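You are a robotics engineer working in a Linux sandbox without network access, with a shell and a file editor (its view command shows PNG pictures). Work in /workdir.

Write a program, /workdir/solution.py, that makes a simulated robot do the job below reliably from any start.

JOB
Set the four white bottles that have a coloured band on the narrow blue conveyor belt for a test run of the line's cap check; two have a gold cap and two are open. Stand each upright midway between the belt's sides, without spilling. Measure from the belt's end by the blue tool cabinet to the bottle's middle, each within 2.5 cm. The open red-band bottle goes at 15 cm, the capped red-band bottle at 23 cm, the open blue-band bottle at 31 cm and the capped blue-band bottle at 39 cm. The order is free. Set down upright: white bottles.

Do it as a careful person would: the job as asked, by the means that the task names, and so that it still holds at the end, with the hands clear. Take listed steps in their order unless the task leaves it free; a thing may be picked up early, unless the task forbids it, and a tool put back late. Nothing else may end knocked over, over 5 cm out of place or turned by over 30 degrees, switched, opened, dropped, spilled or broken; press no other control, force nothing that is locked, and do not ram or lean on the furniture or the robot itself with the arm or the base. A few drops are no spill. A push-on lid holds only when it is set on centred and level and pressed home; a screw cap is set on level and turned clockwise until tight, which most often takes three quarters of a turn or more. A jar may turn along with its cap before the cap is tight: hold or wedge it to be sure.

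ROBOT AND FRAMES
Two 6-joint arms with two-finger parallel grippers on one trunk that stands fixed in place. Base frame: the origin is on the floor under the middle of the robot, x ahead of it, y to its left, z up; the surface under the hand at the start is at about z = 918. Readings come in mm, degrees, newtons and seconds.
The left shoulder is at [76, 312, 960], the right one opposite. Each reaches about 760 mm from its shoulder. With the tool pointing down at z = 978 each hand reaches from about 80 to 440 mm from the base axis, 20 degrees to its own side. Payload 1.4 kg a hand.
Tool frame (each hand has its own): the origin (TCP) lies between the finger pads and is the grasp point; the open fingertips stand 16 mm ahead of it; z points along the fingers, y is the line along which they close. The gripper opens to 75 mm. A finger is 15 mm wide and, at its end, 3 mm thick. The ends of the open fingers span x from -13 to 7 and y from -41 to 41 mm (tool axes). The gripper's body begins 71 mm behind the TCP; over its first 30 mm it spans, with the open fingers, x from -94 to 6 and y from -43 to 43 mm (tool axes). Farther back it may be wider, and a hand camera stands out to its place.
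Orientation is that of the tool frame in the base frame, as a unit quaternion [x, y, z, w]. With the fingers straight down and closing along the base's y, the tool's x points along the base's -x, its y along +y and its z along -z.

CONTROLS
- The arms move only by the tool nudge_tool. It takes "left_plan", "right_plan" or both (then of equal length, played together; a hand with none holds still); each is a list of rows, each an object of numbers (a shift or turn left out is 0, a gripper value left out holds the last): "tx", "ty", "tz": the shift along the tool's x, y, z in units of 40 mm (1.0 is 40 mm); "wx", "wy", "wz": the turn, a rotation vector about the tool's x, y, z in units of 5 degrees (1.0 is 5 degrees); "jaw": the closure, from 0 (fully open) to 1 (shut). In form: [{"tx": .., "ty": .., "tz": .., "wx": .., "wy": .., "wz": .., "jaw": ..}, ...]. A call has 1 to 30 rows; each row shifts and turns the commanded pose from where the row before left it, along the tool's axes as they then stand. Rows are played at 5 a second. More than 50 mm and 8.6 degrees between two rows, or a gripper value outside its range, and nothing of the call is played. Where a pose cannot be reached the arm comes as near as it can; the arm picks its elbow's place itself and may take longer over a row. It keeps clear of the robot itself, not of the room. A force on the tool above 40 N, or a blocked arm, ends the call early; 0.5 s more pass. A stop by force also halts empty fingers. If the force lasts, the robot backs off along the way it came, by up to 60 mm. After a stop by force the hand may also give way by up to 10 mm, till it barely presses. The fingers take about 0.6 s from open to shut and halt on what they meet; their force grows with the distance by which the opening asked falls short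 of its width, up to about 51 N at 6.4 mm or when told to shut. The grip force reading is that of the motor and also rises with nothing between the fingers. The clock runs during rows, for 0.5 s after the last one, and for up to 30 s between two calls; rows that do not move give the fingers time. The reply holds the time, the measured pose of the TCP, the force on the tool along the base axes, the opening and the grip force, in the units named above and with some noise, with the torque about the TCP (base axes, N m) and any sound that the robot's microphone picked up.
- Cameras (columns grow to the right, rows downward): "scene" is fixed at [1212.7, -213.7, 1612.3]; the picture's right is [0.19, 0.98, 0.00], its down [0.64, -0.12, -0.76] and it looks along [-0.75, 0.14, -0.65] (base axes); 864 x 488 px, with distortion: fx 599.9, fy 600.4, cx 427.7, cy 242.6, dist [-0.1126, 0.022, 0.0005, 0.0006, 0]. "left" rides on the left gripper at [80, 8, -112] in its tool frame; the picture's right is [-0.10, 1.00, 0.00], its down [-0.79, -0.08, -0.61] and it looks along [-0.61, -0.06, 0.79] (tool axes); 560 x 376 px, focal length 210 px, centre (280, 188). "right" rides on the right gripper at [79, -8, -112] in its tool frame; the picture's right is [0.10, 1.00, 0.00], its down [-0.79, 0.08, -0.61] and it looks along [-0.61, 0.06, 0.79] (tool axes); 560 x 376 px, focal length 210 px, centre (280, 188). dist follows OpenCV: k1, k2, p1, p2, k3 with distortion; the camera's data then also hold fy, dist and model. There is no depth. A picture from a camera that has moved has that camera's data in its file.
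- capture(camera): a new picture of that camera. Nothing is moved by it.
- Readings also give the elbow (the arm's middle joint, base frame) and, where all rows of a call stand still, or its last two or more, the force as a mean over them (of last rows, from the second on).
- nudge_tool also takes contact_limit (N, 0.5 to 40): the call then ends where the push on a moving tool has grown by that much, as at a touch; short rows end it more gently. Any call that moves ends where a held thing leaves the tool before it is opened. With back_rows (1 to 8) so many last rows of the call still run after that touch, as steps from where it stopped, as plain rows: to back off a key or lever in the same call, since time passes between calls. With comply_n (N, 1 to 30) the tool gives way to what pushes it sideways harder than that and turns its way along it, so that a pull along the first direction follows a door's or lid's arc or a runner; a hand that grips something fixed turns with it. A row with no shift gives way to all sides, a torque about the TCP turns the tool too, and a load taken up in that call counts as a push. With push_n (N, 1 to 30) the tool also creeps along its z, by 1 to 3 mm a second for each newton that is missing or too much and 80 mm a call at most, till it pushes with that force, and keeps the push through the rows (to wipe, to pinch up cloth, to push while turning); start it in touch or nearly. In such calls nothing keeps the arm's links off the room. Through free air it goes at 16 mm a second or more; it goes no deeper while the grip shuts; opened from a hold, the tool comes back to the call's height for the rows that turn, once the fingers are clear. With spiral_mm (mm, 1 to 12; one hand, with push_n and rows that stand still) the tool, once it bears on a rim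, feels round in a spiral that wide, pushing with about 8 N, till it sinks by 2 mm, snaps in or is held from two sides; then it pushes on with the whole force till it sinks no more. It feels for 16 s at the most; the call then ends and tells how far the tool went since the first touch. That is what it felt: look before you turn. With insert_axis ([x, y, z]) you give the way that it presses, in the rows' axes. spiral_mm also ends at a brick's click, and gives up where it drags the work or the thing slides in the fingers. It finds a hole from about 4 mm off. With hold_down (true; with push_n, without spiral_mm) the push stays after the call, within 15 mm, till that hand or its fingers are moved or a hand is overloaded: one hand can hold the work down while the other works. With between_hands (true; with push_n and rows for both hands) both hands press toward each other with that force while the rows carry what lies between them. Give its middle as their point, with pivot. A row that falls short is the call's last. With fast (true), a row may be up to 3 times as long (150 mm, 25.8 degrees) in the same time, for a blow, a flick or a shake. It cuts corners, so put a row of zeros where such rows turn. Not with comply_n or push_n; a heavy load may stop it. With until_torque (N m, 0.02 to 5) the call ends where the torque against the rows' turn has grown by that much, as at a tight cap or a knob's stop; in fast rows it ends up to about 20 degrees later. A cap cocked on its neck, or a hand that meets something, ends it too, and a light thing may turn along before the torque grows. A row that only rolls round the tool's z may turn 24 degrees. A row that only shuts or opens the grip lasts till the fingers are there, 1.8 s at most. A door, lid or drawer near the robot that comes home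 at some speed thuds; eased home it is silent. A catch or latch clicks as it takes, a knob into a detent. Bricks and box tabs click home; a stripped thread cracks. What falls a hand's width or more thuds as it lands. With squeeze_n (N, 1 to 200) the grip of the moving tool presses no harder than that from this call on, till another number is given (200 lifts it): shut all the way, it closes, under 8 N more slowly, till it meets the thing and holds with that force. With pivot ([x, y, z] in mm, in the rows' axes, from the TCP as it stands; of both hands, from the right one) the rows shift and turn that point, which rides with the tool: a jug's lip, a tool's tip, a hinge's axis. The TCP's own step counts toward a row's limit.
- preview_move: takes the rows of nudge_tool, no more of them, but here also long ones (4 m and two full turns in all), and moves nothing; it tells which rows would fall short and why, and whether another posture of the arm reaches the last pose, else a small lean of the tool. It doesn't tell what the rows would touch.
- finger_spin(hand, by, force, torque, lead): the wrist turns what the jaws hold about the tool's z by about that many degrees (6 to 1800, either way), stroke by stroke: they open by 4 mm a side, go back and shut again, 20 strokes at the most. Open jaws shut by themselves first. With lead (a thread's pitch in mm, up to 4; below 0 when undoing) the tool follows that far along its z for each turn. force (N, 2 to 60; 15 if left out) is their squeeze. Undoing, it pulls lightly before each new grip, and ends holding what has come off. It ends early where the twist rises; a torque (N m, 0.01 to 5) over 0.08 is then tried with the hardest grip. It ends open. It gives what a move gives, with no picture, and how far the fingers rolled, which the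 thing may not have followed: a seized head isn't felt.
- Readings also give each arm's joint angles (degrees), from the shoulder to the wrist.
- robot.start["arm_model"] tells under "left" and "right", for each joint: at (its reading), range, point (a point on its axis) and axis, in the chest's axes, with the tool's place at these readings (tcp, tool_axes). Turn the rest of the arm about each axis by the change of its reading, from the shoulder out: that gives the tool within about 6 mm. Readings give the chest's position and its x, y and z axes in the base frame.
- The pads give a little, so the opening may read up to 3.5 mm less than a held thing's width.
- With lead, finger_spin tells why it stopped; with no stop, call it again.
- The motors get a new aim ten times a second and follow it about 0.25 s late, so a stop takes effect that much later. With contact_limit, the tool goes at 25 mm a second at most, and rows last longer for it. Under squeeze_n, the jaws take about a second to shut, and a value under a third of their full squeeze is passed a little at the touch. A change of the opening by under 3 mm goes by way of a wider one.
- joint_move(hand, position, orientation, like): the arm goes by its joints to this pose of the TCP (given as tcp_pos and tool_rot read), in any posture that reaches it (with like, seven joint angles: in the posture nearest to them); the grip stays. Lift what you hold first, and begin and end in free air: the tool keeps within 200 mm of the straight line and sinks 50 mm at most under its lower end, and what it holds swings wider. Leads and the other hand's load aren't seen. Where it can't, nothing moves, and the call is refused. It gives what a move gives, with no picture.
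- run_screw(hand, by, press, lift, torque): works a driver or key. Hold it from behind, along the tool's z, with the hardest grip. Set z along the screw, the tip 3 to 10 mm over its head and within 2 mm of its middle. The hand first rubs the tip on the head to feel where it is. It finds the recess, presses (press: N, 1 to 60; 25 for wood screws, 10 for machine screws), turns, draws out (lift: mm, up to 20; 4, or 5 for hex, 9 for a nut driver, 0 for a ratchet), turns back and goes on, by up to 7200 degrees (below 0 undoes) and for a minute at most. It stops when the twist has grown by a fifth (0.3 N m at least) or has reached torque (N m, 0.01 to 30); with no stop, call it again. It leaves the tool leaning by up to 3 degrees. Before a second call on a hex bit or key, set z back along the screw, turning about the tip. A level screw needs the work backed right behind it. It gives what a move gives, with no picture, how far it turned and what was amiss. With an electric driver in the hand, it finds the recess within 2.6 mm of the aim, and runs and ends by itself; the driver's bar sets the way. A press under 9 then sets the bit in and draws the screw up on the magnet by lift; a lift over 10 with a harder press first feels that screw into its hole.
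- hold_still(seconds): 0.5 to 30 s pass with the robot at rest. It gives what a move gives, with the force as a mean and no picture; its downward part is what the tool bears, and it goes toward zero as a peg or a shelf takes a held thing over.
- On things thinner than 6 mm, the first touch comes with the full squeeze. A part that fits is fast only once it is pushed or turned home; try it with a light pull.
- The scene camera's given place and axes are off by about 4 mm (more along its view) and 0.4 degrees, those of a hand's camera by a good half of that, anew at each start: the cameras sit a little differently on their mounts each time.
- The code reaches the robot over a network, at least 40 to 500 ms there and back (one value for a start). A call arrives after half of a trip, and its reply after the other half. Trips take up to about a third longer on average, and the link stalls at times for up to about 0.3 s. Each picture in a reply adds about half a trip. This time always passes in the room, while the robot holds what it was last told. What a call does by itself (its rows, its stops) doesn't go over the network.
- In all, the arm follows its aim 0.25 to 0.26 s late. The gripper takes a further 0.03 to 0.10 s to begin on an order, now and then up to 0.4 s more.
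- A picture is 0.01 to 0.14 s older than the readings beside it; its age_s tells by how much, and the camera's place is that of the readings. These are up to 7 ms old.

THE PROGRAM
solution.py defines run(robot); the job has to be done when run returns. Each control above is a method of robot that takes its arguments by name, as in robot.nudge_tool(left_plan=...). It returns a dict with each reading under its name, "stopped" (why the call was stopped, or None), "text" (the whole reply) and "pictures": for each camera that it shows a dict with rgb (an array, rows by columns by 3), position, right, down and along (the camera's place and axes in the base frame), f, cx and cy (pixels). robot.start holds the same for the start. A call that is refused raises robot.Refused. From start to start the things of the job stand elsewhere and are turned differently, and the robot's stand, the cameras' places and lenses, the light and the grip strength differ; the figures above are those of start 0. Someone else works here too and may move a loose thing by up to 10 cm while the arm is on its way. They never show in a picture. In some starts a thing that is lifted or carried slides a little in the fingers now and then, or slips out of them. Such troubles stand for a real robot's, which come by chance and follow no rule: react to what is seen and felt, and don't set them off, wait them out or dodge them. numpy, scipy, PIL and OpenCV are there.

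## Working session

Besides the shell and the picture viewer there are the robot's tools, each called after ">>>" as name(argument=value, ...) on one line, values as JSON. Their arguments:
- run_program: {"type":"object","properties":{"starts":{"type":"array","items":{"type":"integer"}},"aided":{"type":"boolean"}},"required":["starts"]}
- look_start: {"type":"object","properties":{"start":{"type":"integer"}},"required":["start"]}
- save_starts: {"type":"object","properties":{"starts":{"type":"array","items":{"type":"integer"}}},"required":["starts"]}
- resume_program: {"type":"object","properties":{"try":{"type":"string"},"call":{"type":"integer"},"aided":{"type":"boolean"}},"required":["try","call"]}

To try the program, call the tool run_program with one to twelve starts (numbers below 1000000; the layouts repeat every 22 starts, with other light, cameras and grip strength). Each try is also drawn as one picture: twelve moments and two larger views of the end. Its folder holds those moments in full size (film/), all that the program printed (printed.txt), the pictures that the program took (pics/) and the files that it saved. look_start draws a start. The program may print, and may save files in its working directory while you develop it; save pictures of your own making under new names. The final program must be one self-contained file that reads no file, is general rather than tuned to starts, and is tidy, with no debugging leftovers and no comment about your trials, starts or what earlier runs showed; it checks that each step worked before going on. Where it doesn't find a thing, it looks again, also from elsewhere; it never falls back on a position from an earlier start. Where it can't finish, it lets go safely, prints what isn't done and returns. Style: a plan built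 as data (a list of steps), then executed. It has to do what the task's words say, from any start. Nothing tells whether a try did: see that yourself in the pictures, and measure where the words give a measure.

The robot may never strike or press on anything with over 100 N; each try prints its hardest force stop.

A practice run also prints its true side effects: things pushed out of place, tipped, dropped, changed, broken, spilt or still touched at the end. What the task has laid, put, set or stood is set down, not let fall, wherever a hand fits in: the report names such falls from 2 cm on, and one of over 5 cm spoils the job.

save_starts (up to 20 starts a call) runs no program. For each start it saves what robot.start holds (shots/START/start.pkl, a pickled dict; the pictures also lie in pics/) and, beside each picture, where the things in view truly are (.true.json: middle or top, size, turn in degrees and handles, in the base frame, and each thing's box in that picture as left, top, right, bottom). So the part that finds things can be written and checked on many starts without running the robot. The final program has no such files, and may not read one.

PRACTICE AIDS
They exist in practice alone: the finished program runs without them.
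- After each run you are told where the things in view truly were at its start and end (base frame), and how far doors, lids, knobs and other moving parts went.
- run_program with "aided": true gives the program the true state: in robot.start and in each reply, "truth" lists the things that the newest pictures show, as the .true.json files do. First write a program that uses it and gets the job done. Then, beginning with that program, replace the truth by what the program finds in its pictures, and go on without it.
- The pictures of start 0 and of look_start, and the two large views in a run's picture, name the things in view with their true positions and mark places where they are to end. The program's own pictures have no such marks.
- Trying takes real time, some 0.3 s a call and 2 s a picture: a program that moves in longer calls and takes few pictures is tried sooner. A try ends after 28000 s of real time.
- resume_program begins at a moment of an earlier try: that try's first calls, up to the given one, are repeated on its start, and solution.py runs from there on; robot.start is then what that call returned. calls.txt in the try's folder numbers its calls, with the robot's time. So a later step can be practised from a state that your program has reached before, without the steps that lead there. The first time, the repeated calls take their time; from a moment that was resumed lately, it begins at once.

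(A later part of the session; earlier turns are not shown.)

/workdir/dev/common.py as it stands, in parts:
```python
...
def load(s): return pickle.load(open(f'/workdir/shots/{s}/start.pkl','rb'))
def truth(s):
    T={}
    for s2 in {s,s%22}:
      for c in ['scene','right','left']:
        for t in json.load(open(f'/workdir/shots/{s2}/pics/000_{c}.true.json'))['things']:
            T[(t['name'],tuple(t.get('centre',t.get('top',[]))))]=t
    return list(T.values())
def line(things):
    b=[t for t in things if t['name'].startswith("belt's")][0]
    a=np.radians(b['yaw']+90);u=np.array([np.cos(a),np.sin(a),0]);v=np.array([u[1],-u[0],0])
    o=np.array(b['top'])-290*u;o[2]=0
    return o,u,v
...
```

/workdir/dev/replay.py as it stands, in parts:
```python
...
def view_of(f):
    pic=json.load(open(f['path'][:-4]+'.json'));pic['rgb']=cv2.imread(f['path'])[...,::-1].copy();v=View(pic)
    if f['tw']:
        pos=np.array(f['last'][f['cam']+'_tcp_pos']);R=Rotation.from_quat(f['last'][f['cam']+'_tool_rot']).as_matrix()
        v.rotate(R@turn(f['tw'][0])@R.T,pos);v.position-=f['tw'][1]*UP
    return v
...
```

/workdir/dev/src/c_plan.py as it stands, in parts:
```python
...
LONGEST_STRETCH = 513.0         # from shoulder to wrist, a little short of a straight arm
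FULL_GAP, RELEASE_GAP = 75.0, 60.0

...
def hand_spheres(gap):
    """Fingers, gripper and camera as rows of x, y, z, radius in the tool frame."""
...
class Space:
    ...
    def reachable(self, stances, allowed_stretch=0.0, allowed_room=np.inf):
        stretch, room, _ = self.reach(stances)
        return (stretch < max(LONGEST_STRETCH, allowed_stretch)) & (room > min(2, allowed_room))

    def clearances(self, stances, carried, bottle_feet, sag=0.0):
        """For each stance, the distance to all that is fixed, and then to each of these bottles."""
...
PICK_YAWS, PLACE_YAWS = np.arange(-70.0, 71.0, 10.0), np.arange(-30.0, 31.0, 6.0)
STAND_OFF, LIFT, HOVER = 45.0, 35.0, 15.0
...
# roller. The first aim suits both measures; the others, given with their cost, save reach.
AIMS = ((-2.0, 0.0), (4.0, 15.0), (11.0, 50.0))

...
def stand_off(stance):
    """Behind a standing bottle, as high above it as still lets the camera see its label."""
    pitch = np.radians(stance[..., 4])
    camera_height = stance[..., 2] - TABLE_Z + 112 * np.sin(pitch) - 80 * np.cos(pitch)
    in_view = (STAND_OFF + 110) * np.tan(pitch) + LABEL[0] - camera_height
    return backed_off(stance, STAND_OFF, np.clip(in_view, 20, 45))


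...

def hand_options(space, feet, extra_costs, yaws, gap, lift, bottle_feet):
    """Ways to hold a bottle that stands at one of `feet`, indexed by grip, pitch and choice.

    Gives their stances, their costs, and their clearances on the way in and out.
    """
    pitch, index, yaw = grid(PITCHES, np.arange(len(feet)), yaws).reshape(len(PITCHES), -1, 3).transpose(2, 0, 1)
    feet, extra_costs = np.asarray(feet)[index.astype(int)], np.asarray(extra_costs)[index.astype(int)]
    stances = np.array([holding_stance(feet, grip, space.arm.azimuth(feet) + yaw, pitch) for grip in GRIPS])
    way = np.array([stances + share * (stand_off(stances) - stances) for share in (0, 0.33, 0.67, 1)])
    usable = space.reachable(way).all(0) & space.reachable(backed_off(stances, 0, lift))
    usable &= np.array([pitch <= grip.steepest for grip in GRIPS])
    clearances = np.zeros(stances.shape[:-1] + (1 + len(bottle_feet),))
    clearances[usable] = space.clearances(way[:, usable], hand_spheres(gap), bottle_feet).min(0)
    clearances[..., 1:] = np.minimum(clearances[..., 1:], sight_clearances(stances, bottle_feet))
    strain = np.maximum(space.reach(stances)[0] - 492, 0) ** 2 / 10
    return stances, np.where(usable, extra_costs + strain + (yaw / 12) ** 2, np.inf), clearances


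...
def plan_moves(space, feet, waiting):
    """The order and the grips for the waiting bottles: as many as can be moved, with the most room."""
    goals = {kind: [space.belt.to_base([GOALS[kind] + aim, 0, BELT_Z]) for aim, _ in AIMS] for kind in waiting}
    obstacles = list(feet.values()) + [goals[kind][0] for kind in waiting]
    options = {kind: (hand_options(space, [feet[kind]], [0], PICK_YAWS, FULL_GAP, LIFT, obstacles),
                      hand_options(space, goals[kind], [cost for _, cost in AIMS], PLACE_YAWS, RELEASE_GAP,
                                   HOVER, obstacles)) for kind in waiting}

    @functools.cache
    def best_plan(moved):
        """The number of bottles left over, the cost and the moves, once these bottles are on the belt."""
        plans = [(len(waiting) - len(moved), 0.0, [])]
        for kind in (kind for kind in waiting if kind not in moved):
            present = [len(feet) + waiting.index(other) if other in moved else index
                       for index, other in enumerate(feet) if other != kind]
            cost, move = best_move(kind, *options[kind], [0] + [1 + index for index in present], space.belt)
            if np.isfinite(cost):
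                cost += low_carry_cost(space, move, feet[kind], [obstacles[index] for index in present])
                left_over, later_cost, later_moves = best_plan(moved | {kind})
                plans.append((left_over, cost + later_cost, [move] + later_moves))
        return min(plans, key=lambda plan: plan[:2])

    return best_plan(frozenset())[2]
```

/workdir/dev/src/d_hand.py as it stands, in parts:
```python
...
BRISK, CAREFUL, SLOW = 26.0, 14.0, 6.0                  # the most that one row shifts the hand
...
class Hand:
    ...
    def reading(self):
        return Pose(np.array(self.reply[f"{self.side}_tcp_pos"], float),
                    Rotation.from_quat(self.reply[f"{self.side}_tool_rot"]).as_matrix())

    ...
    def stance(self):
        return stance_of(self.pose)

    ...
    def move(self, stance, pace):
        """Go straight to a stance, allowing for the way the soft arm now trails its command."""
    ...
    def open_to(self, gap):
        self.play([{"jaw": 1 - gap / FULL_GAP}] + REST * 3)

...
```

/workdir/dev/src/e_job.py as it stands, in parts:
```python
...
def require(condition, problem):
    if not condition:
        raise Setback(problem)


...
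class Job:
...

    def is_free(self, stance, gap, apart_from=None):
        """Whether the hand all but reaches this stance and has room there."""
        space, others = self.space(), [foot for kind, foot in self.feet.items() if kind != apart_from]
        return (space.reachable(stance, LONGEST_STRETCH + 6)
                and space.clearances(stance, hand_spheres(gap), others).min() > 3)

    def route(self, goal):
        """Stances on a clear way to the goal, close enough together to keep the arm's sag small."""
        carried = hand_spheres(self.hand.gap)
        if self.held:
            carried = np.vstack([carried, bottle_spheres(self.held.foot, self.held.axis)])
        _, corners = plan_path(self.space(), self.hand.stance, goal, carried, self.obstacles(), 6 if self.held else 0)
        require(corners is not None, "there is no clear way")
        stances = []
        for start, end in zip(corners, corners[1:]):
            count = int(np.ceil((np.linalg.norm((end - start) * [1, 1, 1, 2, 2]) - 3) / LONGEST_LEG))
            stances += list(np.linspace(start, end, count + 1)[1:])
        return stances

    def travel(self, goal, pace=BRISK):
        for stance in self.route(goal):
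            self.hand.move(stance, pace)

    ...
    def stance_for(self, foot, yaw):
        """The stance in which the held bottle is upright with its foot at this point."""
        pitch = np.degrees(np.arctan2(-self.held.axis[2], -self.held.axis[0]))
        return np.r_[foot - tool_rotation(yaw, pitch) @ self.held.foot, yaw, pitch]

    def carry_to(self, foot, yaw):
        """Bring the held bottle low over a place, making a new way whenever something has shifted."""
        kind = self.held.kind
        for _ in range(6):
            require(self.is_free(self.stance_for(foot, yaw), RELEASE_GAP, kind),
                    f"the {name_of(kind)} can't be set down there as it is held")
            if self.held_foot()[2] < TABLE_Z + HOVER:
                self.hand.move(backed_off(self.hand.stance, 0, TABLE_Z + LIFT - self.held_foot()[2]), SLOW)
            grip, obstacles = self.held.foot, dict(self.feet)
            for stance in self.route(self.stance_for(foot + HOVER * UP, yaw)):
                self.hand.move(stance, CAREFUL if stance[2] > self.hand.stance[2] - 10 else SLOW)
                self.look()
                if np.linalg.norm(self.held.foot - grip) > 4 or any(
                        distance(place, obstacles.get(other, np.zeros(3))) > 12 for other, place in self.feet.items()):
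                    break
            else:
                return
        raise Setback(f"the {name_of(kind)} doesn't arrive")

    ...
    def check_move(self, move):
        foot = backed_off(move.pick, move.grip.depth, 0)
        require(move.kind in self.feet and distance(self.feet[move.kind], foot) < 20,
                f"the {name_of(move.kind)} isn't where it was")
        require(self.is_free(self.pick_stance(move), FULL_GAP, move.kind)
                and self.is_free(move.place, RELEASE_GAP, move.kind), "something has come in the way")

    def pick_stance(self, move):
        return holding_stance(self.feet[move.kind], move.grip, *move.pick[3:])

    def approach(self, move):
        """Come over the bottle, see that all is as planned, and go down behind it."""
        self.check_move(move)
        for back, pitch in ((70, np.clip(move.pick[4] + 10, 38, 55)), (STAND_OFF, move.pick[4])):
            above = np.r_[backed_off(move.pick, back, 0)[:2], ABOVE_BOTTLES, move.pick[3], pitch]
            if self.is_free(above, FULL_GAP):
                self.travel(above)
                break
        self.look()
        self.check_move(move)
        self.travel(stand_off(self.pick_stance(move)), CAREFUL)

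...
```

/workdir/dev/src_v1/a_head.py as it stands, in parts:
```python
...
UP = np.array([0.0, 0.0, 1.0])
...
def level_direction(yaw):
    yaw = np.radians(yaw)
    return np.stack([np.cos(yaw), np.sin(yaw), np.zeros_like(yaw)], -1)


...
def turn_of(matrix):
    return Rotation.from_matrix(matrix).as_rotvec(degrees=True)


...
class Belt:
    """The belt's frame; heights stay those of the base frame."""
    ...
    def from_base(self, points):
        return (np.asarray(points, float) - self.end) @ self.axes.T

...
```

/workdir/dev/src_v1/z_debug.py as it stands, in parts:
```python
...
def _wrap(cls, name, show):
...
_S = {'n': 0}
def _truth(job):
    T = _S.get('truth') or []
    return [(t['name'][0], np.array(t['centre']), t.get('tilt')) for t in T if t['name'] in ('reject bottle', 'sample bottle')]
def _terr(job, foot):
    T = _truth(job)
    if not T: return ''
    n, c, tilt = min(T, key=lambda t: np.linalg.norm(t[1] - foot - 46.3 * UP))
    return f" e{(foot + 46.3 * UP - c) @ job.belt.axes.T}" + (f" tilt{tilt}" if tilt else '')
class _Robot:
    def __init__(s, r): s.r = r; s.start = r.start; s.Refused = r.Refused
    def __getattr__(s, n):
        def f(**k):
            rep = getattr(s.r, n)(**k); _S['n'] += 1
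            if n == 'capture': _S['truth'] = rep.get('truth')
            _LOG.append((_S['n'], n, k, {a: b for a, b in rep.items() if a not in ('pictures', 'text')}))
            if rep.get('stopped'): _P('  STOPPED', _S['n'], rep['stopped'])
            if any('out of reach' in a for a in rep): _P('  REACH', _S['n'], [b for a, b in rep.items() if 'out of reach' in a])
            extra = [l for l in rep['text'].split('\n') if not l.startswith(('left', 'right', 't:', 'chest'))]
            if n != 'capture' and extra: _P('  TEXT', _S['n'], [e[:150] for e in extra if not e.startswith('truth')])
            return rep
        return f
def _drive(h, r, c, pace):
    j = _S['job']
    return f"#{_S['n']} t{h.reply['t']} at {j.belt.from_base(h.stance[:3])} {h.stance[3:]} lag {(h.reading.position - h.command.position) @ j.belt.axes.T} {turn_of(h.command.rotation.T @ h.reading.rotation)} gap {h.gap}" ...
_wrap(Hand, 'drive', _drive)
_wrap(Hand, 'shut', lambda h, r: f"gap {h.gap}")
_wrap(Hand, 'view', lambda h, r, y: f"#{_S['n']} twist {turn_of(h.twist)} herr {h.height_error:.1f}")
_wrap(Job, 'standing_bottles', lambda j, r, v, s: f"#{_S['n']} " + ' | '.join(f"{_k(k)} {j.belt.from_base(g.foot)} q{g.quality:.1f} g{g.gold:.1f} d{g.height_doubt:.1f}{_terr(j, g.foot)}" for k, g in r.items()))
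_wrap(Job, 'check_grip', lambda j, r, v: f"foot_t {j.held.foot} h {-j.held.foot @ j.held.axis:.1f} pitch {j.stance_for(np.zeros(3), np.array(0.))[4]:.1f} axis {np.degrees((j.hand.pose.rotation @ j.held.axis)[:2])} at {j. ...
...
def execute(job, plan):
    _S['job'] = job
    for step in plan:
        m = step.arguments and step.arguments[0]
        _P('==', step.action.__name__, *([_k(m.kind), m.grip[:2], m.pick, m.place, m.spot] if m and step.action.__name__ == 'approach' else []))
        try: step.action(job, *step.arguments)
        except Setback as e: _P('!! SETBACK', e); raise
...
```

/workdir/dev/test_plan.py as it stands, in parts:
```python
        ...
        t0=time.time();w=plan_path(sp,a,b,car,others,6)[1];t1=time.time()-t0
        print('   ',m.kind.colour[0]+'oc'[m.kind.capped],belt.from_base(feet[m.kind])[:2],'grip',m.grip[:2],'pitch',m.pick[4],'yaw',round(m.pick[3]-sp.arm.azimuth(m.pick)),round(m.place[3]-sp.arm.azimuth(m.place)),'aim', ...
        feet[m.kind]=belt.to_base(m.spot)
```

```bash
cd /workdir; python - <<'E'
p='dev/src/c_plan.py';s=open(p).read()
s=s.replace("FULL_GAP, RELEASE_GAP = 75.0, 60.0","FULL_GAP, NARROW_GAP = 75.0, 56.0")
s=s.replace("AIMS = ((-2.0, 0.0), (4.0, 15.0), (11.0, 50.0))","AIMS = ((-2.0, 0.0), (4.0, 45.0), (11.0, 90.0))")
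s=s.replace("def hand_options(space, feet, extra_costs, yaws, gap, lift, bottle_feet):","def hand_options(space, feet, extra_costs, yaws, lift, bottle_feet):")
s=s.replace("space.clearances(way[:, usable], hand_spheres(gap), bottle_feet)","space.clearances(way[:, usable], hand_spheres(NARROW_GAP), bottle_feet)")
s=s.replace('''    options = {kind: (hand_options(space, [feet[kind]], [0], PICK_YAWS, FULL_GAP, LIFT, obstacles),
                      hand_options(space, goals[kind], [cost for _, cost in AIMS], PLACE_YAWS, RELEASE_GAP,
                                   HOVER, obstacles)) for kind in waiting}
''','''    options = {kind: (hand_options(space, [feet[kind]], [0], PICK_YAWS, LIFT, obstacles),
                      hand_options(space, goals[kind], [cost for _, cost in AIMS], PLACE_YAWS, HOVER, obstacles))
               for kind in waiting}
''')
open(p,'w').write(s)
p='dev/src/e_job.py';s=open(p).read()
old=s[s.index("    def is_free(self"):s.index("    def route(self")]
new='''    def is_free(self, stance, apart_from=None, gap=NARROW_GAP, margin=3):
        """Whether the hand all but reaches this stance and has room there."""
        space, others = self.space(), [foot for kind, foot in self.feet.items() if kind != apart_from]
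        return (space.reachable(stance, LONGEST_STRETCH + 6)
                and space.clearances(stance, hand_spheres(gap), others).min() > margin)

'''
s=s.replace(old,new)
s=s.replace("self.is_free(self.stance_for(foot, yaw), RELEASE_GAP, kind)","self.is_free(self.stance_for(foot, yaw), kind)")
s=s.replace('''        require(self.is_free(self.pick_stance(move), FULL_GAP, move.kind)
                and self.is_free(move.place, RELEASE_GAP, move.kind), "something has come in the way")''','''        require(self.is_free(self.pick_stance(move), move.kind) and self.is_free(move.place, move.kind),
                "something has come in the way")''')
s=s.replace("if self.is_free(above, FULL_GAP):","if self.is_free(above, gap=FULL_GAP):")
s=s.replace('''        self.check_move(move)
        self.travel(stand_off(self.pick_stance(move)), CAREFUL)
''','''        self.check_move(move)
        stances = self.pick_stance(move), stand_off(self.pick_stance(move))
        if not all(self.is_free(stance, move.kind, FULL_GAP, margin=18) for stance in stances):
            self.hand.open_to(NARROW_GAP + 2)
        self.travel(stances[1], CAREFUL)
''')
s=s.replace("RELEASE_GAP","NARROW_GAP")
open(p,'w').write(s)
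p='dev/test_plan.py';s=open(p).read()
s=s.replace("hand_spheres(75),others","hand_spheres(56),others").replace("hand_spheres(60)","hand_spheres(56)");open(p,'w').write(s)
p='dev/src/z_debug.py';s=open(p).read()
s=s.replace("twist {turn_of(h.twist)} herr {h.height_error:.1f}","twist {turn_of(h.twist)} offset {h.offset}")
s=s.replace("_wrap(Hand, 'shut',","_wrap(Hand, 'locate', lambda h, r, e, d, v: f\"{r @ _S['job'].belt.axes.T} of \" + ' '.join(f\"{a @ _S['job'].belt.axes.T}\" + 'H' * int(np.isinf(b[2])) for a, b in zip(e, d)))\n_wrap(Hand, 'correct', lambda h, r, e, v=None: f\"{e @ _S['job'].belt.axes.T}\" if _S['step'] in ('set_down', 'free_hand') else '')\n_wrap(Hand, 'shut',")
s=s.replace("        m = step.arguments and step.arguments[0]\n","        m = step.arguments and step.arguments[0]; _S['step'] = step.action.__name__\n")
s=s.replace("{j.belt.from_base(h.stance[:3])}","{(j.belt or Belt([0, 0], 0)).from_base(h.stance[:3])}").replace("(h.reading.position - h.command.position) @ j.belt.axes.T","(h.reading.position - h.command.position) @ (j.belt or Belt([0, 0], 0)).axes.T")
old=s[s.index("def _terr"):s.index("class _Robot")]
new='''def _terr(job, foot):
    T = _truth(job)
    if not T or 'belt' not in _S: return ''
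    p = job.belt.from_base(foot + 46.3 * UP)
    n, c, tilt = min(T, key=lambda t: np.linalg.norm(_S['belt'].from_base(t[1]) - p))
    return f" e{p - _S['belt'].from_base(c)}" + (f" tilt{tilt}" if tilt else '')
'''
s=s.replace(old,new)
s=s.replace("            if n == 'capture': _S['truth'] = rep.get('truth')\n","""            if n == 'capture': _S['truth'] = (rep.get('truth') or []) + (_S.get('last') or []); _S['last'] = rep.get('truth') if k['camera'] == 'scene' else None
            for t in rep.get('truth') or []:
                if t['name'].startswith("belt's"): _S['belt'] = Belt(np.array(t['top']) - 290 * level_direction(t['yaw'] + 90.), t['yaw'] + 90.)
""")
s=s.replace("""lambda j, r, v, s: f"#{_S['n']} " +""","""lambda j, r, v, s: ('S ' if s < 1 else 'H ') +""")
open(p,'w').write(s)
p='dev/replay.py';s=open(p).read()
s=s.replace("""(np.array(m[2].split(),float),float(m[3])) for m in re.finditer(r'view #(\\d+) twist \\[(.*?)\\] herr (\\S+)'""","""(np.array(m[2].split(),float),np.array(m[3].split(),float)) for m in re.finditer(r'view #(\\d+) twist \\[(.*?)\\] offset \\[(.*?)\\]'""").replace("v.position-=f['tw'][1]*UP","v.position-=f['tw'][1]")
open(p,'w').write(s)
E
cat > dev/res.py <<'E'
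"""summary of runs from trace/log: final belt coordinates (truth if aided), setbacks"""
import sys,glob,re;sys.path.insert(0,'/workdir/dev')
from common import *
for pre in sys.argv[1:]:
  for run in sorted(glob.glob(f'/workdir/runs/{pre}*'),key=lambda r:(r.split('start')[0],int(r.split('start')[1]))):
    s=int(run.split('start')[1]);o,u,v=line(truth(s%22));L=pickle.load(open(run+'/log.pkl','rb'));T=open(run+'/trace.txt').read()
    last=[r['truth'] for n,a,k,r in L if r.get('truth')]
    P=sorted((round((np.array(t['centre'])-o)@u),round((np.array(t['centre'])-o)@v)) for t in last[-1] if t['name'] in('reject bottle','sample bottle')) if last else []
    E=[(a-min((150,230,310,390),key=lambda g:abs(g-a)),b) for a,b in P]
    print(run.split('/')[-1],'calls',len(L),E,'lowerings',len(re.findall(r'\n  fit_belt',T.split('== approach',1)[-1])),[m[:60] for m in re.findall(r'SETBACK (.*)',T)],re.findall(r'STOPPED.*|REACH \d+',T))
E
python dev/test_plan.py 2 10 19 | cut -c1-150; dev/build.sh dbg
```

```text
2 right start [ 498. -298. 1038.    0.   61.] base [350. 620.] 4 4 20.1s
    rc [165. 285.] grip (50, 3) pitch 37.5 yaw -70 0 aim -2 stretch 490 clr 26.0 40.0 carry 37 1.7s
    bc [220. 247.] grip (59, 2) pitch 35.0 yaw 0 -30 aim -2 stretch 495 clr 47.0 22.0 carry 37 0.3s
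    bo [396. 178.] grip (50, 3) pitch 32.5 yaw 0 -6 aim -2 stretch 461 clr 32.0 19.0 carry 37 0.2s
    ro [ 39. 151.] grip (59, 2) pitch 30.0 yaw 0 -24 aim -2 stretch 497 clr 35.0 22.0 carry 37 1.4s
10 right start [ 497. -302. 1038.    0.   61.] base [350. 620.] 4 4 6.9s
    rc [175. 359.] grip (50, 3) pitch 37.5 yaw 0 0 aim -2 stretch 490 clr 40.0 40.0 carry 37 0.3s
    bo [334. 115.] grip (50, 3) pitch 32.5 yaw 20 18 aim -2 stretch 469 clr 32.0 25.0 carry 37 0.2s
    bc [314. 312.] grip (59, 2) pitch 32.5 yaw 0 -12 aim -2 stretch 467 clr 46.0 12.0 carry 37 0.4s
    ro [ 98. 245.] grip (59, 2) pitch 30.0 yaw 0 -24 aim -2 stretch 497 clr 35.0 22.0 carry 37 0.2s
19 right start [ 238. -461. 1034.   -0.   90.] base [450. 670.] 4 4 10.3s
    ro [135. 251.] grip (85, -5) pitch 12.5 yaw 0 0 aim -2 stretch 505 clr 17.0 19.0 carry 37 0.6s
    rc [304. 349.] grip (85, 0) pitch 17.5 yaw 0 -6 aim -2 stretch 497 clr 31.0 28.0 carry 37 0.3s
    bc [371. 299.] grip (85, 0) pitch 15.0 yaw 0 -30 aim -2 stretch 484 clr 39.0 24.0 carry 37 0.4s
    bo [461. 246.] grip (85, 0) pitch 20.0 yaw -20 -12 aim -2 stretch 489 clr 33.0 26.0 carry 37 0.4s
1309 /workdir/solution.py
```

>>> run_program(starts=[3,5,19,29], aided=true)

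```text
start 3: the program ran to its end; ended at 371 s after 254 calls; force stops 0; side effects: none; picture: runs/009_start3/film.png
truly, at the start (base frame, mm): sample bottle middle [570.0, -403.0, 964.0], turned -22.0 degrees; belt's tail end top [680.0, -290.0, 920.0], turned -180.0 degrees; sample bottle middle [402.0, -269.0, 964.0], turned -52.0 degrees; reject bottle middle [373.0, -204.0, 964.0], turned -50.0 degrees; reject bottle middle [440.0, -170.0, 964.0], turned -85.0 degrees; inspection lamp switch middle [500.0, -562.0, 951.0], turned to 0.0 degrees (shut 0.0, open 90.0); microfibre cloth middle [549.0, 499.0, 893.0]; gold cap middle [402.0, -269.0, 1007.0], turned -52.0 degrees; gold cap middle [373.0, -204.0, 1007.0], turned -50.0 degrees
truly, at the end (base frame, mm): sample bottle middle [679.0, -307.0, 966.0], turned -2.0 degrees; belt's tail end top [680.0, -290.0, 920.0], turned -180.0 degrees; sample bottle middle [681.0, -390.0, 966.0], turned -129.0 degrees; reject bottle middle [681.0, -229.0, 966.0], turned -61.0 degrees; reject bottle middle [680.0, -148.0, 966.0], turned -125.0 degrees; microfibre cloth middle [549.0, 499.0, 893.0]; inspection lamp switch middle [500.0, -562.0, 951.0], turned to 0.0 degrees (shut 0.0, open 90.0); stop gate middle [622.0, -456.0, 981.0], turned to 0.0 degrees (shut 0.0, open 90.0)
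truly, parts that move: inspection lamp switch turns from 0 (shut) to 90 (open) degrees: 0 at the start, 0 to 0 on the way, 0 at the end; stop gate turns from 0 (shut) to 90 (open) degrees: 0 at the start, 0 to 0 on the way, 0 at the end; direction switch turns from 0 (shut) to 90 (open) degrees: 0 at the start, 0 to 0 on the way, 0 at the end; speed dial turns from 0 (shut) to 90 (open) degrees: 45 at the start, 45 to 45 on the way, 45 at the end; main switch turns from 0 (shut) to 90 (open) degrees: 90 at the start, 90 to 90 on the way, 90 at the end; jog button slides from 0 (shut) to 4 (open) mm: -0 at the start, -0 to -0 on the way, -0 at the end; counter reset button slides from 0 (shut) to 4 (open) mm: -0 at the start, -0 to -0 on the way, -0 at the end; carton belt switch turns from 0 (shut) to 90 (open) degrees: 0 at the start, 0 to 0 on the way, 0 at the end
Done: the open red-band bottle at 15 cm.
Done: the capped red-band bottle at 23 cm.
Done: the open blue-band bottle at 31 cm.
Done: the capped blue-band bottle at 39 cm.
calls 254 cpu 79

start 5: the program ran to its end; ended at 445 s after 265 calls; force stops 0; side effects: none; picture: runs/009_start5/film.png
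truly, at the start (base frame, mm): sample bottle middle [337.0, -585.0, 964.0], turned 95.0 degrees; belt's tail end top [559.0, -615.0, 920.0], turned 135.0 degrees; sample bottle middle [431.0, -407.0, 964.0], turned 89.0 degrees; reject bottle middle [396.0, -274.0, 964.0], turned -51.0 degrees; reject bottle middle [502.0, -358.0, 964.0], turned -8.0 degrees; gold cap middle [431.0, -407.0, 1007.0], turned 89.0 degrees; inspection lamp switch middle [239.0, -680.0, 951.0], turned to 0.0 degrees (shut 0.0, open 90.0); gold cap middle [396.0, -274.0, 1007.0], turned -51.0 degrees; stop gate middle [400.0, -692.0, 981.0], turned to 0.0 degrees (shut 0.0, open 90.0)
truly, at the end (base frame, mm): sample bottle middle [553.0, -627.0, 966.0], turned 95.0 degrees; belt's tail end top [559.0, -615.0, 920.0], turned 135.0 degrees; sample bottle middle [498.0, -675.0, 966.0], turned 33.0 degrees; reject bottle middle [605.0, -568.0, 966.0], turned -51.0 degrees; reject bottle middle [661.0, -510.0, 966.0], turned -28.0 degrees; inspection lamp switch middle [239.0, -680.0, 951.0], turned to 0.0 degrees (shut 0.0, open 90.0); stop gate middle [400.0, -692.0, 981.0], turned to 0.0 degrees (shut 0.0, open 90.0); gold cap middle [605.0, -568.0, 1009.0], turned -51.0 degrees; gold cap middle [498.0, -675.0, 1009.0], turned 33.0 degrees
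truly, parts that move: inspection lamp switch turns from 0 (shut) to 90 (open) degrees: 0 at the start, 0 to 0 on the way, 0 at the end; stop gate turns from 0 (shut) to 90 (open) degrees: 0 at the start, 0 to 0 on the way, 0 at the end; direction switch turns from 0 (shut) to 90 (open) degrees: 0 at the start, 0 to 0 on the way, 0 at the end; speed dial turns from 0 (shut) to 90 (open) degrees: 45 at the start, 45 to 45 on the way, 45 at the end; main switch turns from 0 (shut) to 90 (open) degrees: 90 at the start, 90 to 90 on the way, 90 at the end; counter reset button slides from 0 (shut) to 4 (open) mm: -0 at the start, -0 to -0 on the way, -0 at the end; carton belt switch turns from 0 (shut) to 90 (open) degrees: 0 at the start, 0 to 0 on the way, 0 at the end; jog button slides from 0 (shut) to 4 (open) mm: -0 at the start, -0 to -0 on the way, -0 at the end
Done: the open red-band bottle at 15 cm.
Done: the capped red-band bottle at 23 cm.
Done: the open blue-band bottle at 31 cm.
Done: the capped blue-band bottle at 39 cm.
calls 265 cpu 79

start 19: the program ran to its end; ended at 415 s after 241 calls; force stops 0; side effects: none; picture: runs/009_start19/film.png
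truly, at the start (base frame, mm): sample bottle middle [484.0, -311.0, 964.0], turned -133.0 degrees; belt's tail end top [730.0, -140.0, 920.0], turned -180.0 degrees; sample bottle middle [431.0, -221.0, 964.0], turned -126.0 degrees; reject bottle middle [381.0, -154.0, 964.0], turned -106.0 degrees; reject bottle middle [479.0, 15.0, 964.0], turned 108.0 degrees; gold cap middle [431.0, -221.0, 1007.0], turned -126.0 degrees; inspection lamp switch middle [550.0, -412.0, 951.0], turned to 0.0 degrees (shut 0.0, open 90.0); gold cap middle [381.0, -154.0, 1007.0], turned -106.0 degrees; tester hood middle [513.0, -770.0, 1046.0], turned to -0.0 degrees (shut 0.0, open 95.0)
truly, at the end (base frame, mm): sample bottle middle [730.0, -151.0, 966.0], turned -111.0 degrees; belt's tail end top [730.0, -140.0, 920.0], turned -180.0 degrees; sample bottle middle [732.0, -236.0, 966.0], turned 178.0 degrees; reject bottle middle [731.0, -75.0, 966.0], turned -111.0 degrees; reject bottle middle [479.0, 15.0, 964.0], turned 108.0 degrees; inspection lamp switch middle [550.0, -412.0, 951.0], turned to 0.0 degrees (shut 0.0, open 90.0)
truly, parts that move: inspection lamp switch turns from 0 (shut) to 90 (open) degrees: 0 at the start, 0 to 0 on the way, 0 at the end; tester hood turns from 0 (shut) to 95 (open) degrees: -0 at the start, -0 to -0 on the way, -0 at the end; stop gate turns from 0 (shut) to 90 (open) degrees: 0 at the start, 0 to 0 on the way, 0 at the end; direction switch turns from 0 (shut) to 90 (open) degrees: 0 at the start, 0 to 0 on the way, 0 at the end; speed dial turns from 0 (shut) to 90 (open) degrees: 45 at the start, 45 to 45 on the way, 45 at the end; stop button slides from 0 (shut) to 4 (open) mm: -0 at the start, -0 to -0 on the way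, -0 at the end; jog button slides from 0 (shut) to 4 (open) mm: -0 at the start, -0 to -0 on the way, -0 at the end; start button slides from 0 (shut) to 4 (open) mm: -0 at the start, -0 to -0 on the way, -0 at the end
Looking again, as no bottle that is left can be taken.
Looking again, as no bottle that is left can be taken.
Looking again, as no bottle that is left can be taken.
Looking again, as no bottle that is left can be taken.
Looking again, as no bottle that is left can be taken.
Looking again, as no bottle that is left can be taken.
Looking again, as no bottle that is left can be taken.
Looking again, as no bottle that is left can be taken.
Looking again, as no bottle that is left can be taken.
NOT DONE: the open red-band bottle at 15 cm.
Done: the capped red-band bottle at 23 cm.
Done: the open blue-band bottle at 31 cm.
Done: the capped blue-band bottle at 39 cm.
calls 241 cpu 99

start 29: the program ran to its end; ended at 713 s after 391 calls; force stops 0; side effects: none; picture: runs/009_start29/film.png
truly, at the start (base frame, mm): sample bottle middle [530.0, -359.0, 964.0], turned -20.0 degrees; belt's tail end top [680.0, -240.0, 920.0], turned -180.0 degrees; sample bottle middle [429.0, -251.0, 964.0], turned -169.0 degrees; reject bottle middle [325.0, -199.0, 964.0], turned 168.0 degrees; reject bottle middle [488.0, -107.0, 964.0], turned 38.0 degrees; gold cap middle [429.0, -251.0, 1007.0], turned -169.0 degrees; stop gate middle [622.0, -406.0, 981.0], turned to 0.0 degrees (shut 0.0, open 90.0); gold cap middle [325.0, -199.0, 1007.0], turned 168.0 degrees; inspection lamp switch middle [500.0, -512.0, 951.0], turned to 0.0 degrees (shut 0.0, open 90.0); direction switch middle [805.0, -285.0, 986.0], turned to 0.0 degrees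 (shut 0.0, open 90.0); speed dial middle [805.0, -375.0, 986.0], turned to 45.0 degrees (shut 0.0, open 90.0); microfibre cloth middle [549.0, 549.0, 893.0]; main switch middle [805.0, -10.0, 985.0], turned to 90.0 degrees (shut 0.0, open 90.0); stop button middle [893.0, -320.0, 982.0], slid to -0.0 (shut 0.0, open 4.0); jog button middle [893.0, -255.0, 982.0], slid to -0.0 (shut 0.0, open 4.0); start button middle [893.0, -385.0, 982.0], slid to -0.0 (shut 0.0, open 4.0)
truly, at the end (base frame, mm): sample bottle middle [681.0, -252.0, 966.0], turned -9.0 degrees; belt's tail end top [680.0, -240.0, 920.0], turned -180.0 degrees; sample bottle middle [679.0, -337.0, 966.0], turned 120.0 degrees; reject bottle middle [681.0, -172.0, 966.0], turned 126.0 degrees; reject bottle middle [680.0, -95.0, 966.0], turned 70.0 degrees; microfibre cloth middle [549.0, 549.0, 893.0]; main switch middle [805.0, -10.0, 985.0], turned to 90.0 degrees (shut 0.0, open 90.0); inspection lamp switch middle [500.0, -512.0, 951.0], turned to 0.0 degrees (shut 0.0, open 90.0); stop gate middle [622.0, -406.0, 981.0], turned to 0.0 degrees (shut 0.0, open 90.0); gold cap middle [681.0, -172.0, 1009.0], turned 126.0 degrees
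truly, parts that move: stop gate turns from 0 (shut) to 90 (open) degrees: 0 at the start, 0 to 0 on the way, 0 at the end; inspection lamp switch turns from 0 (shut) to 90 (open) degrees: 0 at the start, 0 to 0 on the way, 0 at the end; direction switch turns from 0 (shut) to 90 (open) degrees: 0 at the start, 0 to 0 on the way, 0 at the end; speed dial turns from 0 (shut) to 90 (open) degrees: 45 at the start, 45 to 45 on the way, 45 at the end; main switch turns from 0 (shut) to 90 (open) degrees: 90 at the start, 90 to 90 on the way, 90 at the end; stop button slides from 0 (shut) to 4 (open) mm: -0 at the start, -0 to -0 on the way, -0 at the end; jog button slides from 0 (shut) to 4 (open) mm: -0 at the start, -0 to -0 on the way, -0 at the end; start button slides from 0 (shut) to 4 (open) mm: -0 at the start, -0 to -0 on the way, -0 at the end
Looking again, as the capped red-band bottle doesn't get to the belt's middle.
Done: the open red-band bottle at 15 cm.
Done: the capped red-band bottle at 23 cm.
Done: the open blue-band bottle at 31 cm.
Done: the capped blue-band bottle at 39 cm.
calls 391 cpu 131
```

```bash
cd /workdir; python dev/res.py 009; grep -E "^==|view|locate" runs/009_start19/trace.txt | cut -c1-200 | sed -n '1,22p'; echo; grep -E "^==|view" runs/009_start19/trace.txt | cut -c1-200 | grep -A1 -E "set_down|find_bottles" | grep view| head -9
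```

```text
009_start3 calls 254 [(-2, 0), (-1, -1), (-3, 1), (0, -1)] lowerings 5 [] ['REACH 3', 'REACH 5']
009_start5 calls 265 [(-6, 2), (-6, 1), (-7, -4), (-14, 1)] lowerings 7 [] []
009_start19 calls 241 [(-15, 251), (-5, -1), (-9, 0), (-4, -2)] lowerings 5 [] ['REACH 201']
009_start29 calls 391 [(-5, 0), (-8, -1), (-8, -1), (-3, 1)] lowerings 12 ["the capped red-band bottle doesn't get to the belt's middle"] []
== find_belt
== free_hand
== find_bottles
view #9 twist [-0.7 -2.9  1.2] offset [0. 0. 0.]
locate [-4.7 -7.1 -9.1] of [-4.6 -6.4 -8.4] [-4.8 -7.4 -9.6] [-4.7 -7.9 -9.6] [-5.1 -7.3 -9.4]
== find_end
== approach bc (85, -5) [ 429.  -228.9 1003.    31.2   15. ] [ 729.6 -234.9 1005.   -24.7   15. ] [388.  -0. 920.]
view #13 twist [ 0.4 -2.6  0.2] offset [ 7.1  4.7 -9.1]
locate [-3.7 -0.6 -1.8] of [-5.1 -0.5 -1.9] [-4.6 -0.7 -1.8] [-3.7 -1.  -1.9]
== grasp
view #17 twist [-0.2 -2.4 -0.3] offset [  7.6   8.4 -10.9]
locate [-0.7 -3.6  0.5] of [-1.2 -4.   0.3] [-1.  -4.1  0.5] [-0.2 -4.2  0.7]
view #20 twist [-0.3 -2.3  0.1] offset [ 11.2   9.1 -10.4]
locate [-1.  -0.1  0.1] of [-1.3  0.1  0.1] [-1.4 -0.   0.1] [-0.6 -0.4  0. ]
view #23 twist [-0.3 -2.4  0.1] offset [ 11.3  10.1 -10.3]
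locate [ 0.1  0.1 -0.4] of [-0.1  0.3 -0.5] [ 0.   0.2 -0.4] [ 0.6 -0.4 -0.3]
== lift
view #27 twist [-0.3 -2.3  0.2] offset [ 11.2  10.  -10.7]
locate [0.7 0.4 0.3] of [-0.   0.5  0.3] [1.  0.1 0.3] [ 1.2  0.8 -0. ]H
== carry
view #30 twist [-0.4 -2.5  0.2] offset [ 10.8   9.3 -10.4]
locate [ 0.4 -0.3 -0.4] of [-0.2 -0.5 -0.4] [ 1.1 -0.2 -0. ]H

view #9 twist [-0.7 -2.9  1.2] offset [0. 0. 0.]
view #50 twist [-1.3 -1.7  2.7] offset [ 7.7 -2.4 -7.8]
view #76 twist [-0.6 -3.   1.3] offset [ 8.1  3.3 -7.9]
view #128 twist [-1.  -2.2  1.1] offset [12.1  3.9 -8.4]
view #155 twist [-0.7 -2.9  1.3] offset [11.2  6.1 -8.8]
view #200 twist [-1.3 -2.   1.7] offset [10.1  6.2 -8.2]
view #213 twist [-0.6 -2.9  1.3] offset [ 9.4  5.4 -9.4]
view #217 twist [-0.8 -3.   1.1] offset [ 9.3  5.1 -9.4]
view #220 twist [-0.8 -3.   1.1] offset [ 9.2  4.8 -9.6]
```

```bash
cd /workdir; awk '/== set_down/{c++} /SETBACK/{print NR}' runs/009_start29/trace.txt; grep -n -E "^== (approach|set_down|find_end)|  end" runs/009_start29/trace.txt | cut -c1-180; n=$(grep -n SETBACK runs/009_start29/trace.txt | cut -d: -f1); sed -n "$((n-75)),$((n))p" runs/009_start29/trace.txt | cut -c1-200 | grep -v "^drive"
```

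```text
371
2:  end -60.8 False [684.   60.8]
4:  end -0.8 False [681.7  61.6]
5:  end -55.8 False [680.   55.8]
7:  end -0.8 False [679.2  56.6]
19:== find_end
28:  end -3.6 True [681.6  60.2]
36:  end -0.9 True [681.5  57.5]
37:== approach ro (50, 3) [ 490.4 -102.   968.     4.8   32.5] [680.9 -87.4 970.   36.8  32.5] [148.   0. 920.]
100:== set_down
136:== approach bc (59, 2) [ 429.5 -244.4  977.    38.4   35. ] [ 679.1 -330.2  979.   -32.7   35. ] [388.   0. 920.]
199:== set_down
235:== approach rc (50, 3) [ 326.5 -191.3  968.    42.    30. ] [ 681.  -168.2  970.    18.    30. ] [228.   0. 920.]
304:== set_down
434:== find_end
435:== approach rc (50, 3) [ 332.8 -189.8  968.    41.8   30. ] [ 681.  -168.2  970.    18.    30. ] [228.   0. 920.]
504:== set_down
600:== approach bo (50, 3) [ 531.1 -354.   968.    -6.5   32.5] [ 680.8 -248.9  970.     4.7   32.5] [308.   0. 920.]
658:== set_down
715:== find_end
standing_bottles H ro [147.7  -0.9 921. ] q1.0 g0.0 d0.1 e[ 2.7 -0.9  1.3]
locate [-1.3  0.2  0.9] of [-2.8 -0.5  1. ] [-0.5  0.8  0. ]H
view #164 twist [-0.3  0.8 -1.4] offset [-2.3 -5.3  2.6]
check_grip foot_t [43.2 -2.3 20.8] h 47.8 pitch 30.2 axis [0.1 0.3] at [228.8  -0.3 936.9] e[ 4.8 -1.3  0.2]
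standing_bottles S ro [150.5  -0.4 920. ] q1.0 g0.0 d0.1 e[ 5.5 -0.4  0.3] | bc [391.6   0.4 920. ] q1.0 g1.0 d0.1 e[ 4.6 -0.6  0.3]
standing_bottles H ro [148.8  -1.2 920.5] q1.0 g0.0 d0.1 e[ 3.8 -1.2  0.8]
locate [-0.7 -0.3  0.5] of [-1.7 -0.8  0.5] [-0.2  0.   0. ]H
== set_down
correct [ 0.   0.  -0.7]
view #172 twist [-0.3  0.7 -1.5] offset [-2.  -4.5  2.3]
check_grip foot_t [42.9 -2.1 20.9] h 47.7 pitch 29.9 axis [-1.8 -0.2] at [226.3  -6.1 921. ] e[ 4.3 -2.1  0.3] tilt2
standing_bottles S ro [150.5  -0.4 920. ] q1.0 g0.0 d0.1 e[ 5.5 -0.4  0.3] | bc [391.6   0.4 920. ] q1.0 g1.0 d0.1 e[ 4.6 -0.6  0.3] | bo [413.1 149.1 918. ] q0.7 g0.0 d0.1 e[ 4.1 -0.9  0.3]
standing_bottles H ro [149.3  -0.6 920.5] q1.0 g0.0 d0.0 e[ 4.3 -0.6  0.8]
correct [-0.3  0.   0.5]
locate [-0.3  0.   0.5] of [-1.2 -0.2  0.5] [0.3 0.2 0. ]H
correct [ 0.   0.  -0.3]
  fit_belt -0.7 [679.9  58.8] -90.26
correct [ 0.  -0.7  0. ]
correct [0.  0.  0.5]
view #181 twist [-0.3  0.8 -1.5] offset [-1.3 -4.2  3. ]
check_grip foot_t [43.  -2.4 20.7] h 47.7 pitch 29.8 axis [-1.7 -0. ] at [227.2  -6.  920.8] e[ 6.2 -2.   0.1] tilt2
standing_bottles S ro [150.5  -0.4 920. ] q1.0 g0.0 d0.1 e[ 5.5 -0.4  0.3] | bc [391.6   0.4 920. ] q1.0 g1.0 d0.1 e[ 4.6 -0.6  0.3] | bo [413.1 149.2 918. ] q0.7 g0.0 d0.1 e[ 4.1 -0.8  0.3]
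standing_bottles H ro [150.9  -0.3 920.4] q1.0 g0.0 d0.0 e[ 5.9 -0.3  0.7]
correct [0.9 0.2 0.4]
locate [0.9 0.2 0.4] of [0.4 0.2 0.4] [1.7 0.4 0. ]H
correct [ 0.   0.  -0.4]
  fit_belt -0.5 [679.7  58.8] -90.26
correct [-0.  -0.5  0. ]
correct [ 0.   0.  -0.3]
view #189 twist [-0.4  0.8 -1.5] offset [-1.  -5.2  2.7]
check_grip foot_t [42.9 -2.5 20.7] h 47.5 pitch 29.7 axis [-1.3  0. ] at [226.2  -5.5 920.9] e[ 6.2 -1.5  0.2] tilt1
standing_bottles S ro [150.5  -0.5 920. ] q1.0 g0.0 d0.1 e[ 5.5 -0.5  0.3] | bc [391.5   0.4 920. ] q1.0 g1.0 d0.1 e[ 4.5 -0.6  0.3] | bo [413.1 149.2 918. ] q0.7 g0.0 d0.1 e[ 4.1 -0.8  0.3]
standing_bottles H ro [150.3  -0.1 920.6] q1.0 g0.0 d0.0 e[ 5.3 -0.1  0.9]
correct [0.5 0.4 0.6]
locate [0.5 0.4 0.6] of [-0.2  0.3  0.6] [1.3 0.6 0. ]H
correct [ 0.   0.  -0.4]
  fit_belt -0.9 [680.   58.8] -90.26
correct [ 0.  -0.9  0. ]
correct [0.  0.  0.3]
view #197 twist [-0.4  0.8 -1.5] offset [-0.5 -5.7  3.1]
check_grip foot_t [43.1 -2.1 20.7] h 47.7 pitch 29.6 axis [-1.5 -0.1] at [226.   -6.  920.6] e[ 6.  -1.  -0.1] tilt2
standing_bottles S ro [150.5  -0.4 920. ] q1.0 g0.0 d0.1 e[ 5.5 -0.4  0.3] | bc [391.5   0.4 920. ] q1.0 g1.0 d0.1 e[ 4.5 -0.6  0.3] | bo [413.1 149.2 918. ] q0.7 g0.0 d0.1 e[ 4.1 -0.8  0.3]
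standing_bottles H ro [150.4   0.3 920.2] q1.0 g0.0 d0.0 e[5.4 0.3 0.5]
correct [0.5 0.7 0.2]
locate [0.5 0.7 0.2] of [-0.1  0.8  0.2] [1.1 1.  0. ]H
correct [ 0.   0.  -0.3]
  fit_belt -0.5 [679.6  58.8] -90.26
correct [ 0.  -0.5  0. ]
!! SETBACK the capped red-band bottle doesn't get to the belt's middle
```

```bash
cd /workdir; sed -n "296,345p" runs/009_start29/trace.txt | cut -c1-200 | grep  -E "^drive|^view"; grep -A3 -E "^== set_down" runs/009_start5/trace.txt | head -0; awk '/== approach bc/{f=1} f&&/== set_down/{g=1} g{print} /== free_hand/&&g{exit}' runs/009_start5/trace.txt | grep -v "^drive" | cut -c1-220
```

```text
drive #162 t298.7 at [225.5  -3.3 984.6] [18.1 30.4] lag [ 2.3  4.  -3.9] [-0.3  1.2 -0.2] gap 34.5 foot [228.8  -0.3 936.9]
view #164 twist [-0.3  0.8 -1.4] offset [-2.3 -5.3  2.6]
drive #165 t302.9 at [224.9  -2.5 973.5] [18.1 30.3] lag [ 2.5  4.4 -2.2] [-0.4  1.3 -0.2] gap 34.5 foot [228.3   0.4 925.8]
drive #166 t304.5 at [224.8  -2.9 970.3] [18.1 30.1] lag [ 2.5  4.2 -1.4] [-0.4  1.1 -0.3] gap 34.5 foot [228.1  -0.2 922.6]
drive #167 t306.3 at [224.2  -4.  967.6] [18.1 29.8] lag [ 2.   3.  -0.1] [-0.4  0.8 -0.3] gap 34.5 foot [227.5  -1.5 919.8]
drive #168 t307.9 at [224.2  -6.2 967.6] [17.8 28.7] lag [1.7 0.  3.9] [-0.2 -0.3 -0.2] gap 34.5 foot [227.2  -4.6 919.8]
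drive #169 t309.6 at [223.6  -7.6 967.6] [17.7 28. ] lag [ 1.1 -1.4  7.9] [-0.1 -1.  -0.1] gap 34.5 foot [226.4  -6.5 919.8]
drive #170 t311.2 at [223.7  -7.2 968.7] [17.8 28.2] lag [ 1.2 -1.   1.2] [-0.2 -0.8 -0.1] gap 34.5 foot [226.5  -5.9 920.8]
view #172 twist [-0.3  0.7 -1.5] offset [-2.  -4.5  2.3]
drive #173 t315.3 at [224.8  -1.6 976.8] [17.7 31.5] lag [ 2.4  5.2 -5.4] [-0.1  0.8  0.2] gap 34.5 foot [228.    2.2 929.3]
drive #174 t317.2 at [224.9  -3.4 979.4] [17.9 30.8] lag [ 2.3  4.2 -8.6] [-0.1  1.7  0.3] gap 34.5 foot [228.1  -0.3 931.8]
drive #175 t318.9 at [224.2  -4.3 968.7] [17.9 29.8] lag [  1.5   2.4 -11.5] [0.  1.6 0.3] gap 34.5 foot [227.3  -1.9 921.1]
drive #176 t320.6 at [224.2  -5.9 968.9] [17.9 28.9] lag [ 1.1 -0.2 -7.3] [-0.   0.7  0.2] gap 34.5 foot [227.   -4.3 921.2]
drive #177 t322.3 at [223.9  -7.5 968.8] [17.9 28.4] lag [ 0.8 -1.8 -3.4] [-0.   0.1  0.1] gap 34.5 foot [226.7  -6.3 921.1]
drive #178 t323.9 at [223.7  -7.9 968.7] [17.8 27.9] lag [ 0.6 -2.2  0.5] [ 0.1 -0.3  0.2] gap 34.5 foot [226.4  -7.1 921. ]
drive #179 t325.8 at [224.2  -7.1 968.5] [18.  28.1] lag [ 1.1 -1.4 -8.2] [-0.1 -0.1  0.1] gap 34.5 foot [226.9  -6.1 920.8]
view #181 twist [-0.3  0.8 -1.5] offset [-1.3 -4.2  3. ]
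drive #182 t330.3 at [223.5  -1.9 984.5] [17.9 31.2] lag [ 1.6  4.9 -7.1] [-0.   1.3  0.3] gap 34.5 foot [227.    1.7 937. ]
drive #183 t332.3 at [224.2  -2.9 968.2] [17.9 30.4] lag [  1.1   4.5 -10.5] [-0.1  1.9  0.3] gap 34.5 foot [227.5   0.1 920.6]
drive #184 t334.1 at [223.4  -4.  967.8] [18.  29.7] lag [ 0.1  3.5 -6.9] [-0.1  1.3  0.3] gap 34.5 foot [226.6  -1.5 920.2]
drive #185 t335.8 at [223.5  -5.5 968. ] [18.  29.2] lag [ 0.3  2.  -2.7] [-0.1  0.7  0.2] gap 34.5 foot [226.7  -3.5 920.3]
drive #186 t337.5 at [222.6  -7.4 967.9] [18.1 28.4] lag [-0.7  0.1  1.2] [-0.1 -0.1  0. ] gap 34.5 foot [225.7  -6.1 920.2]
drive #187 t339.4 at [223.   -6.9 968.5] [18.  28.5] lag [-0.3  0.6 -7.1] [-0.   0.   0.2] gap 34.5 foot [226.1  -5.4 920.8]
view #189 twist [-0.4  0.8 -1.5] offset [-1.  -5.2  2.7]
== set_down
correct [0.  0.  1.5]
view #52 twist [ 1.8  2.4 -4.1] offset [ -3.  -11.9  10.6]
check_grip foot_t [50.6  0.5 27.6] h 57.6 pitch 29.6 axis [-1.1  0.8] at [387.5  -2.5 921.1] e[12.7 -3.9  0.4] tilt2
standing_bottles S ro [151.6 222.  918. ] q0.9 g0.0 d0.1 e[ 3.  -0.   0.3] | rc [167.7 355.8 918. ] q0.9 g1.0 d0.1 e[ 3.5 -0.6  0.3] | bo [429.4 177.8 918. ] q0.9 g0.0 d0.1 e[ 3.7 -0.4  0.3]
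standing_bottles H 
correct [0.  0.  0.4]
  fit_belt -2.3 [ 774.6 -406.1] -134.96
correct [-0.  -2.3  0. ]
== release
view #56 twist [ 1.8  2.3 -4.2] offset [ -1.3 -13.5  11. ]
standing_bottles S ro [151.6 222.  918. ] q0.9 g0.0 d0.1 e[ 3.1 -0.1  0.3] | rc [167.6 355.8 918. ] q0.9 g1.0 d0.1 e[ 3.5 -0.6  0.3] | bc [378.4   0.5 920. ] q1.0 g1.0 d0.1 e[ 2.8 -0.2  0.3] | bo [429.4 177.8 918. ] q0.7
standing_bottles H bc [385.4  -0.3 918.4] q1.0 g1.0 d0.1 e[ 9.9 -1.  -1.3]
locate [ 4.9 -0.5 -1.5] of [ 7.  -0.8 -1.6]
== free_hand
```

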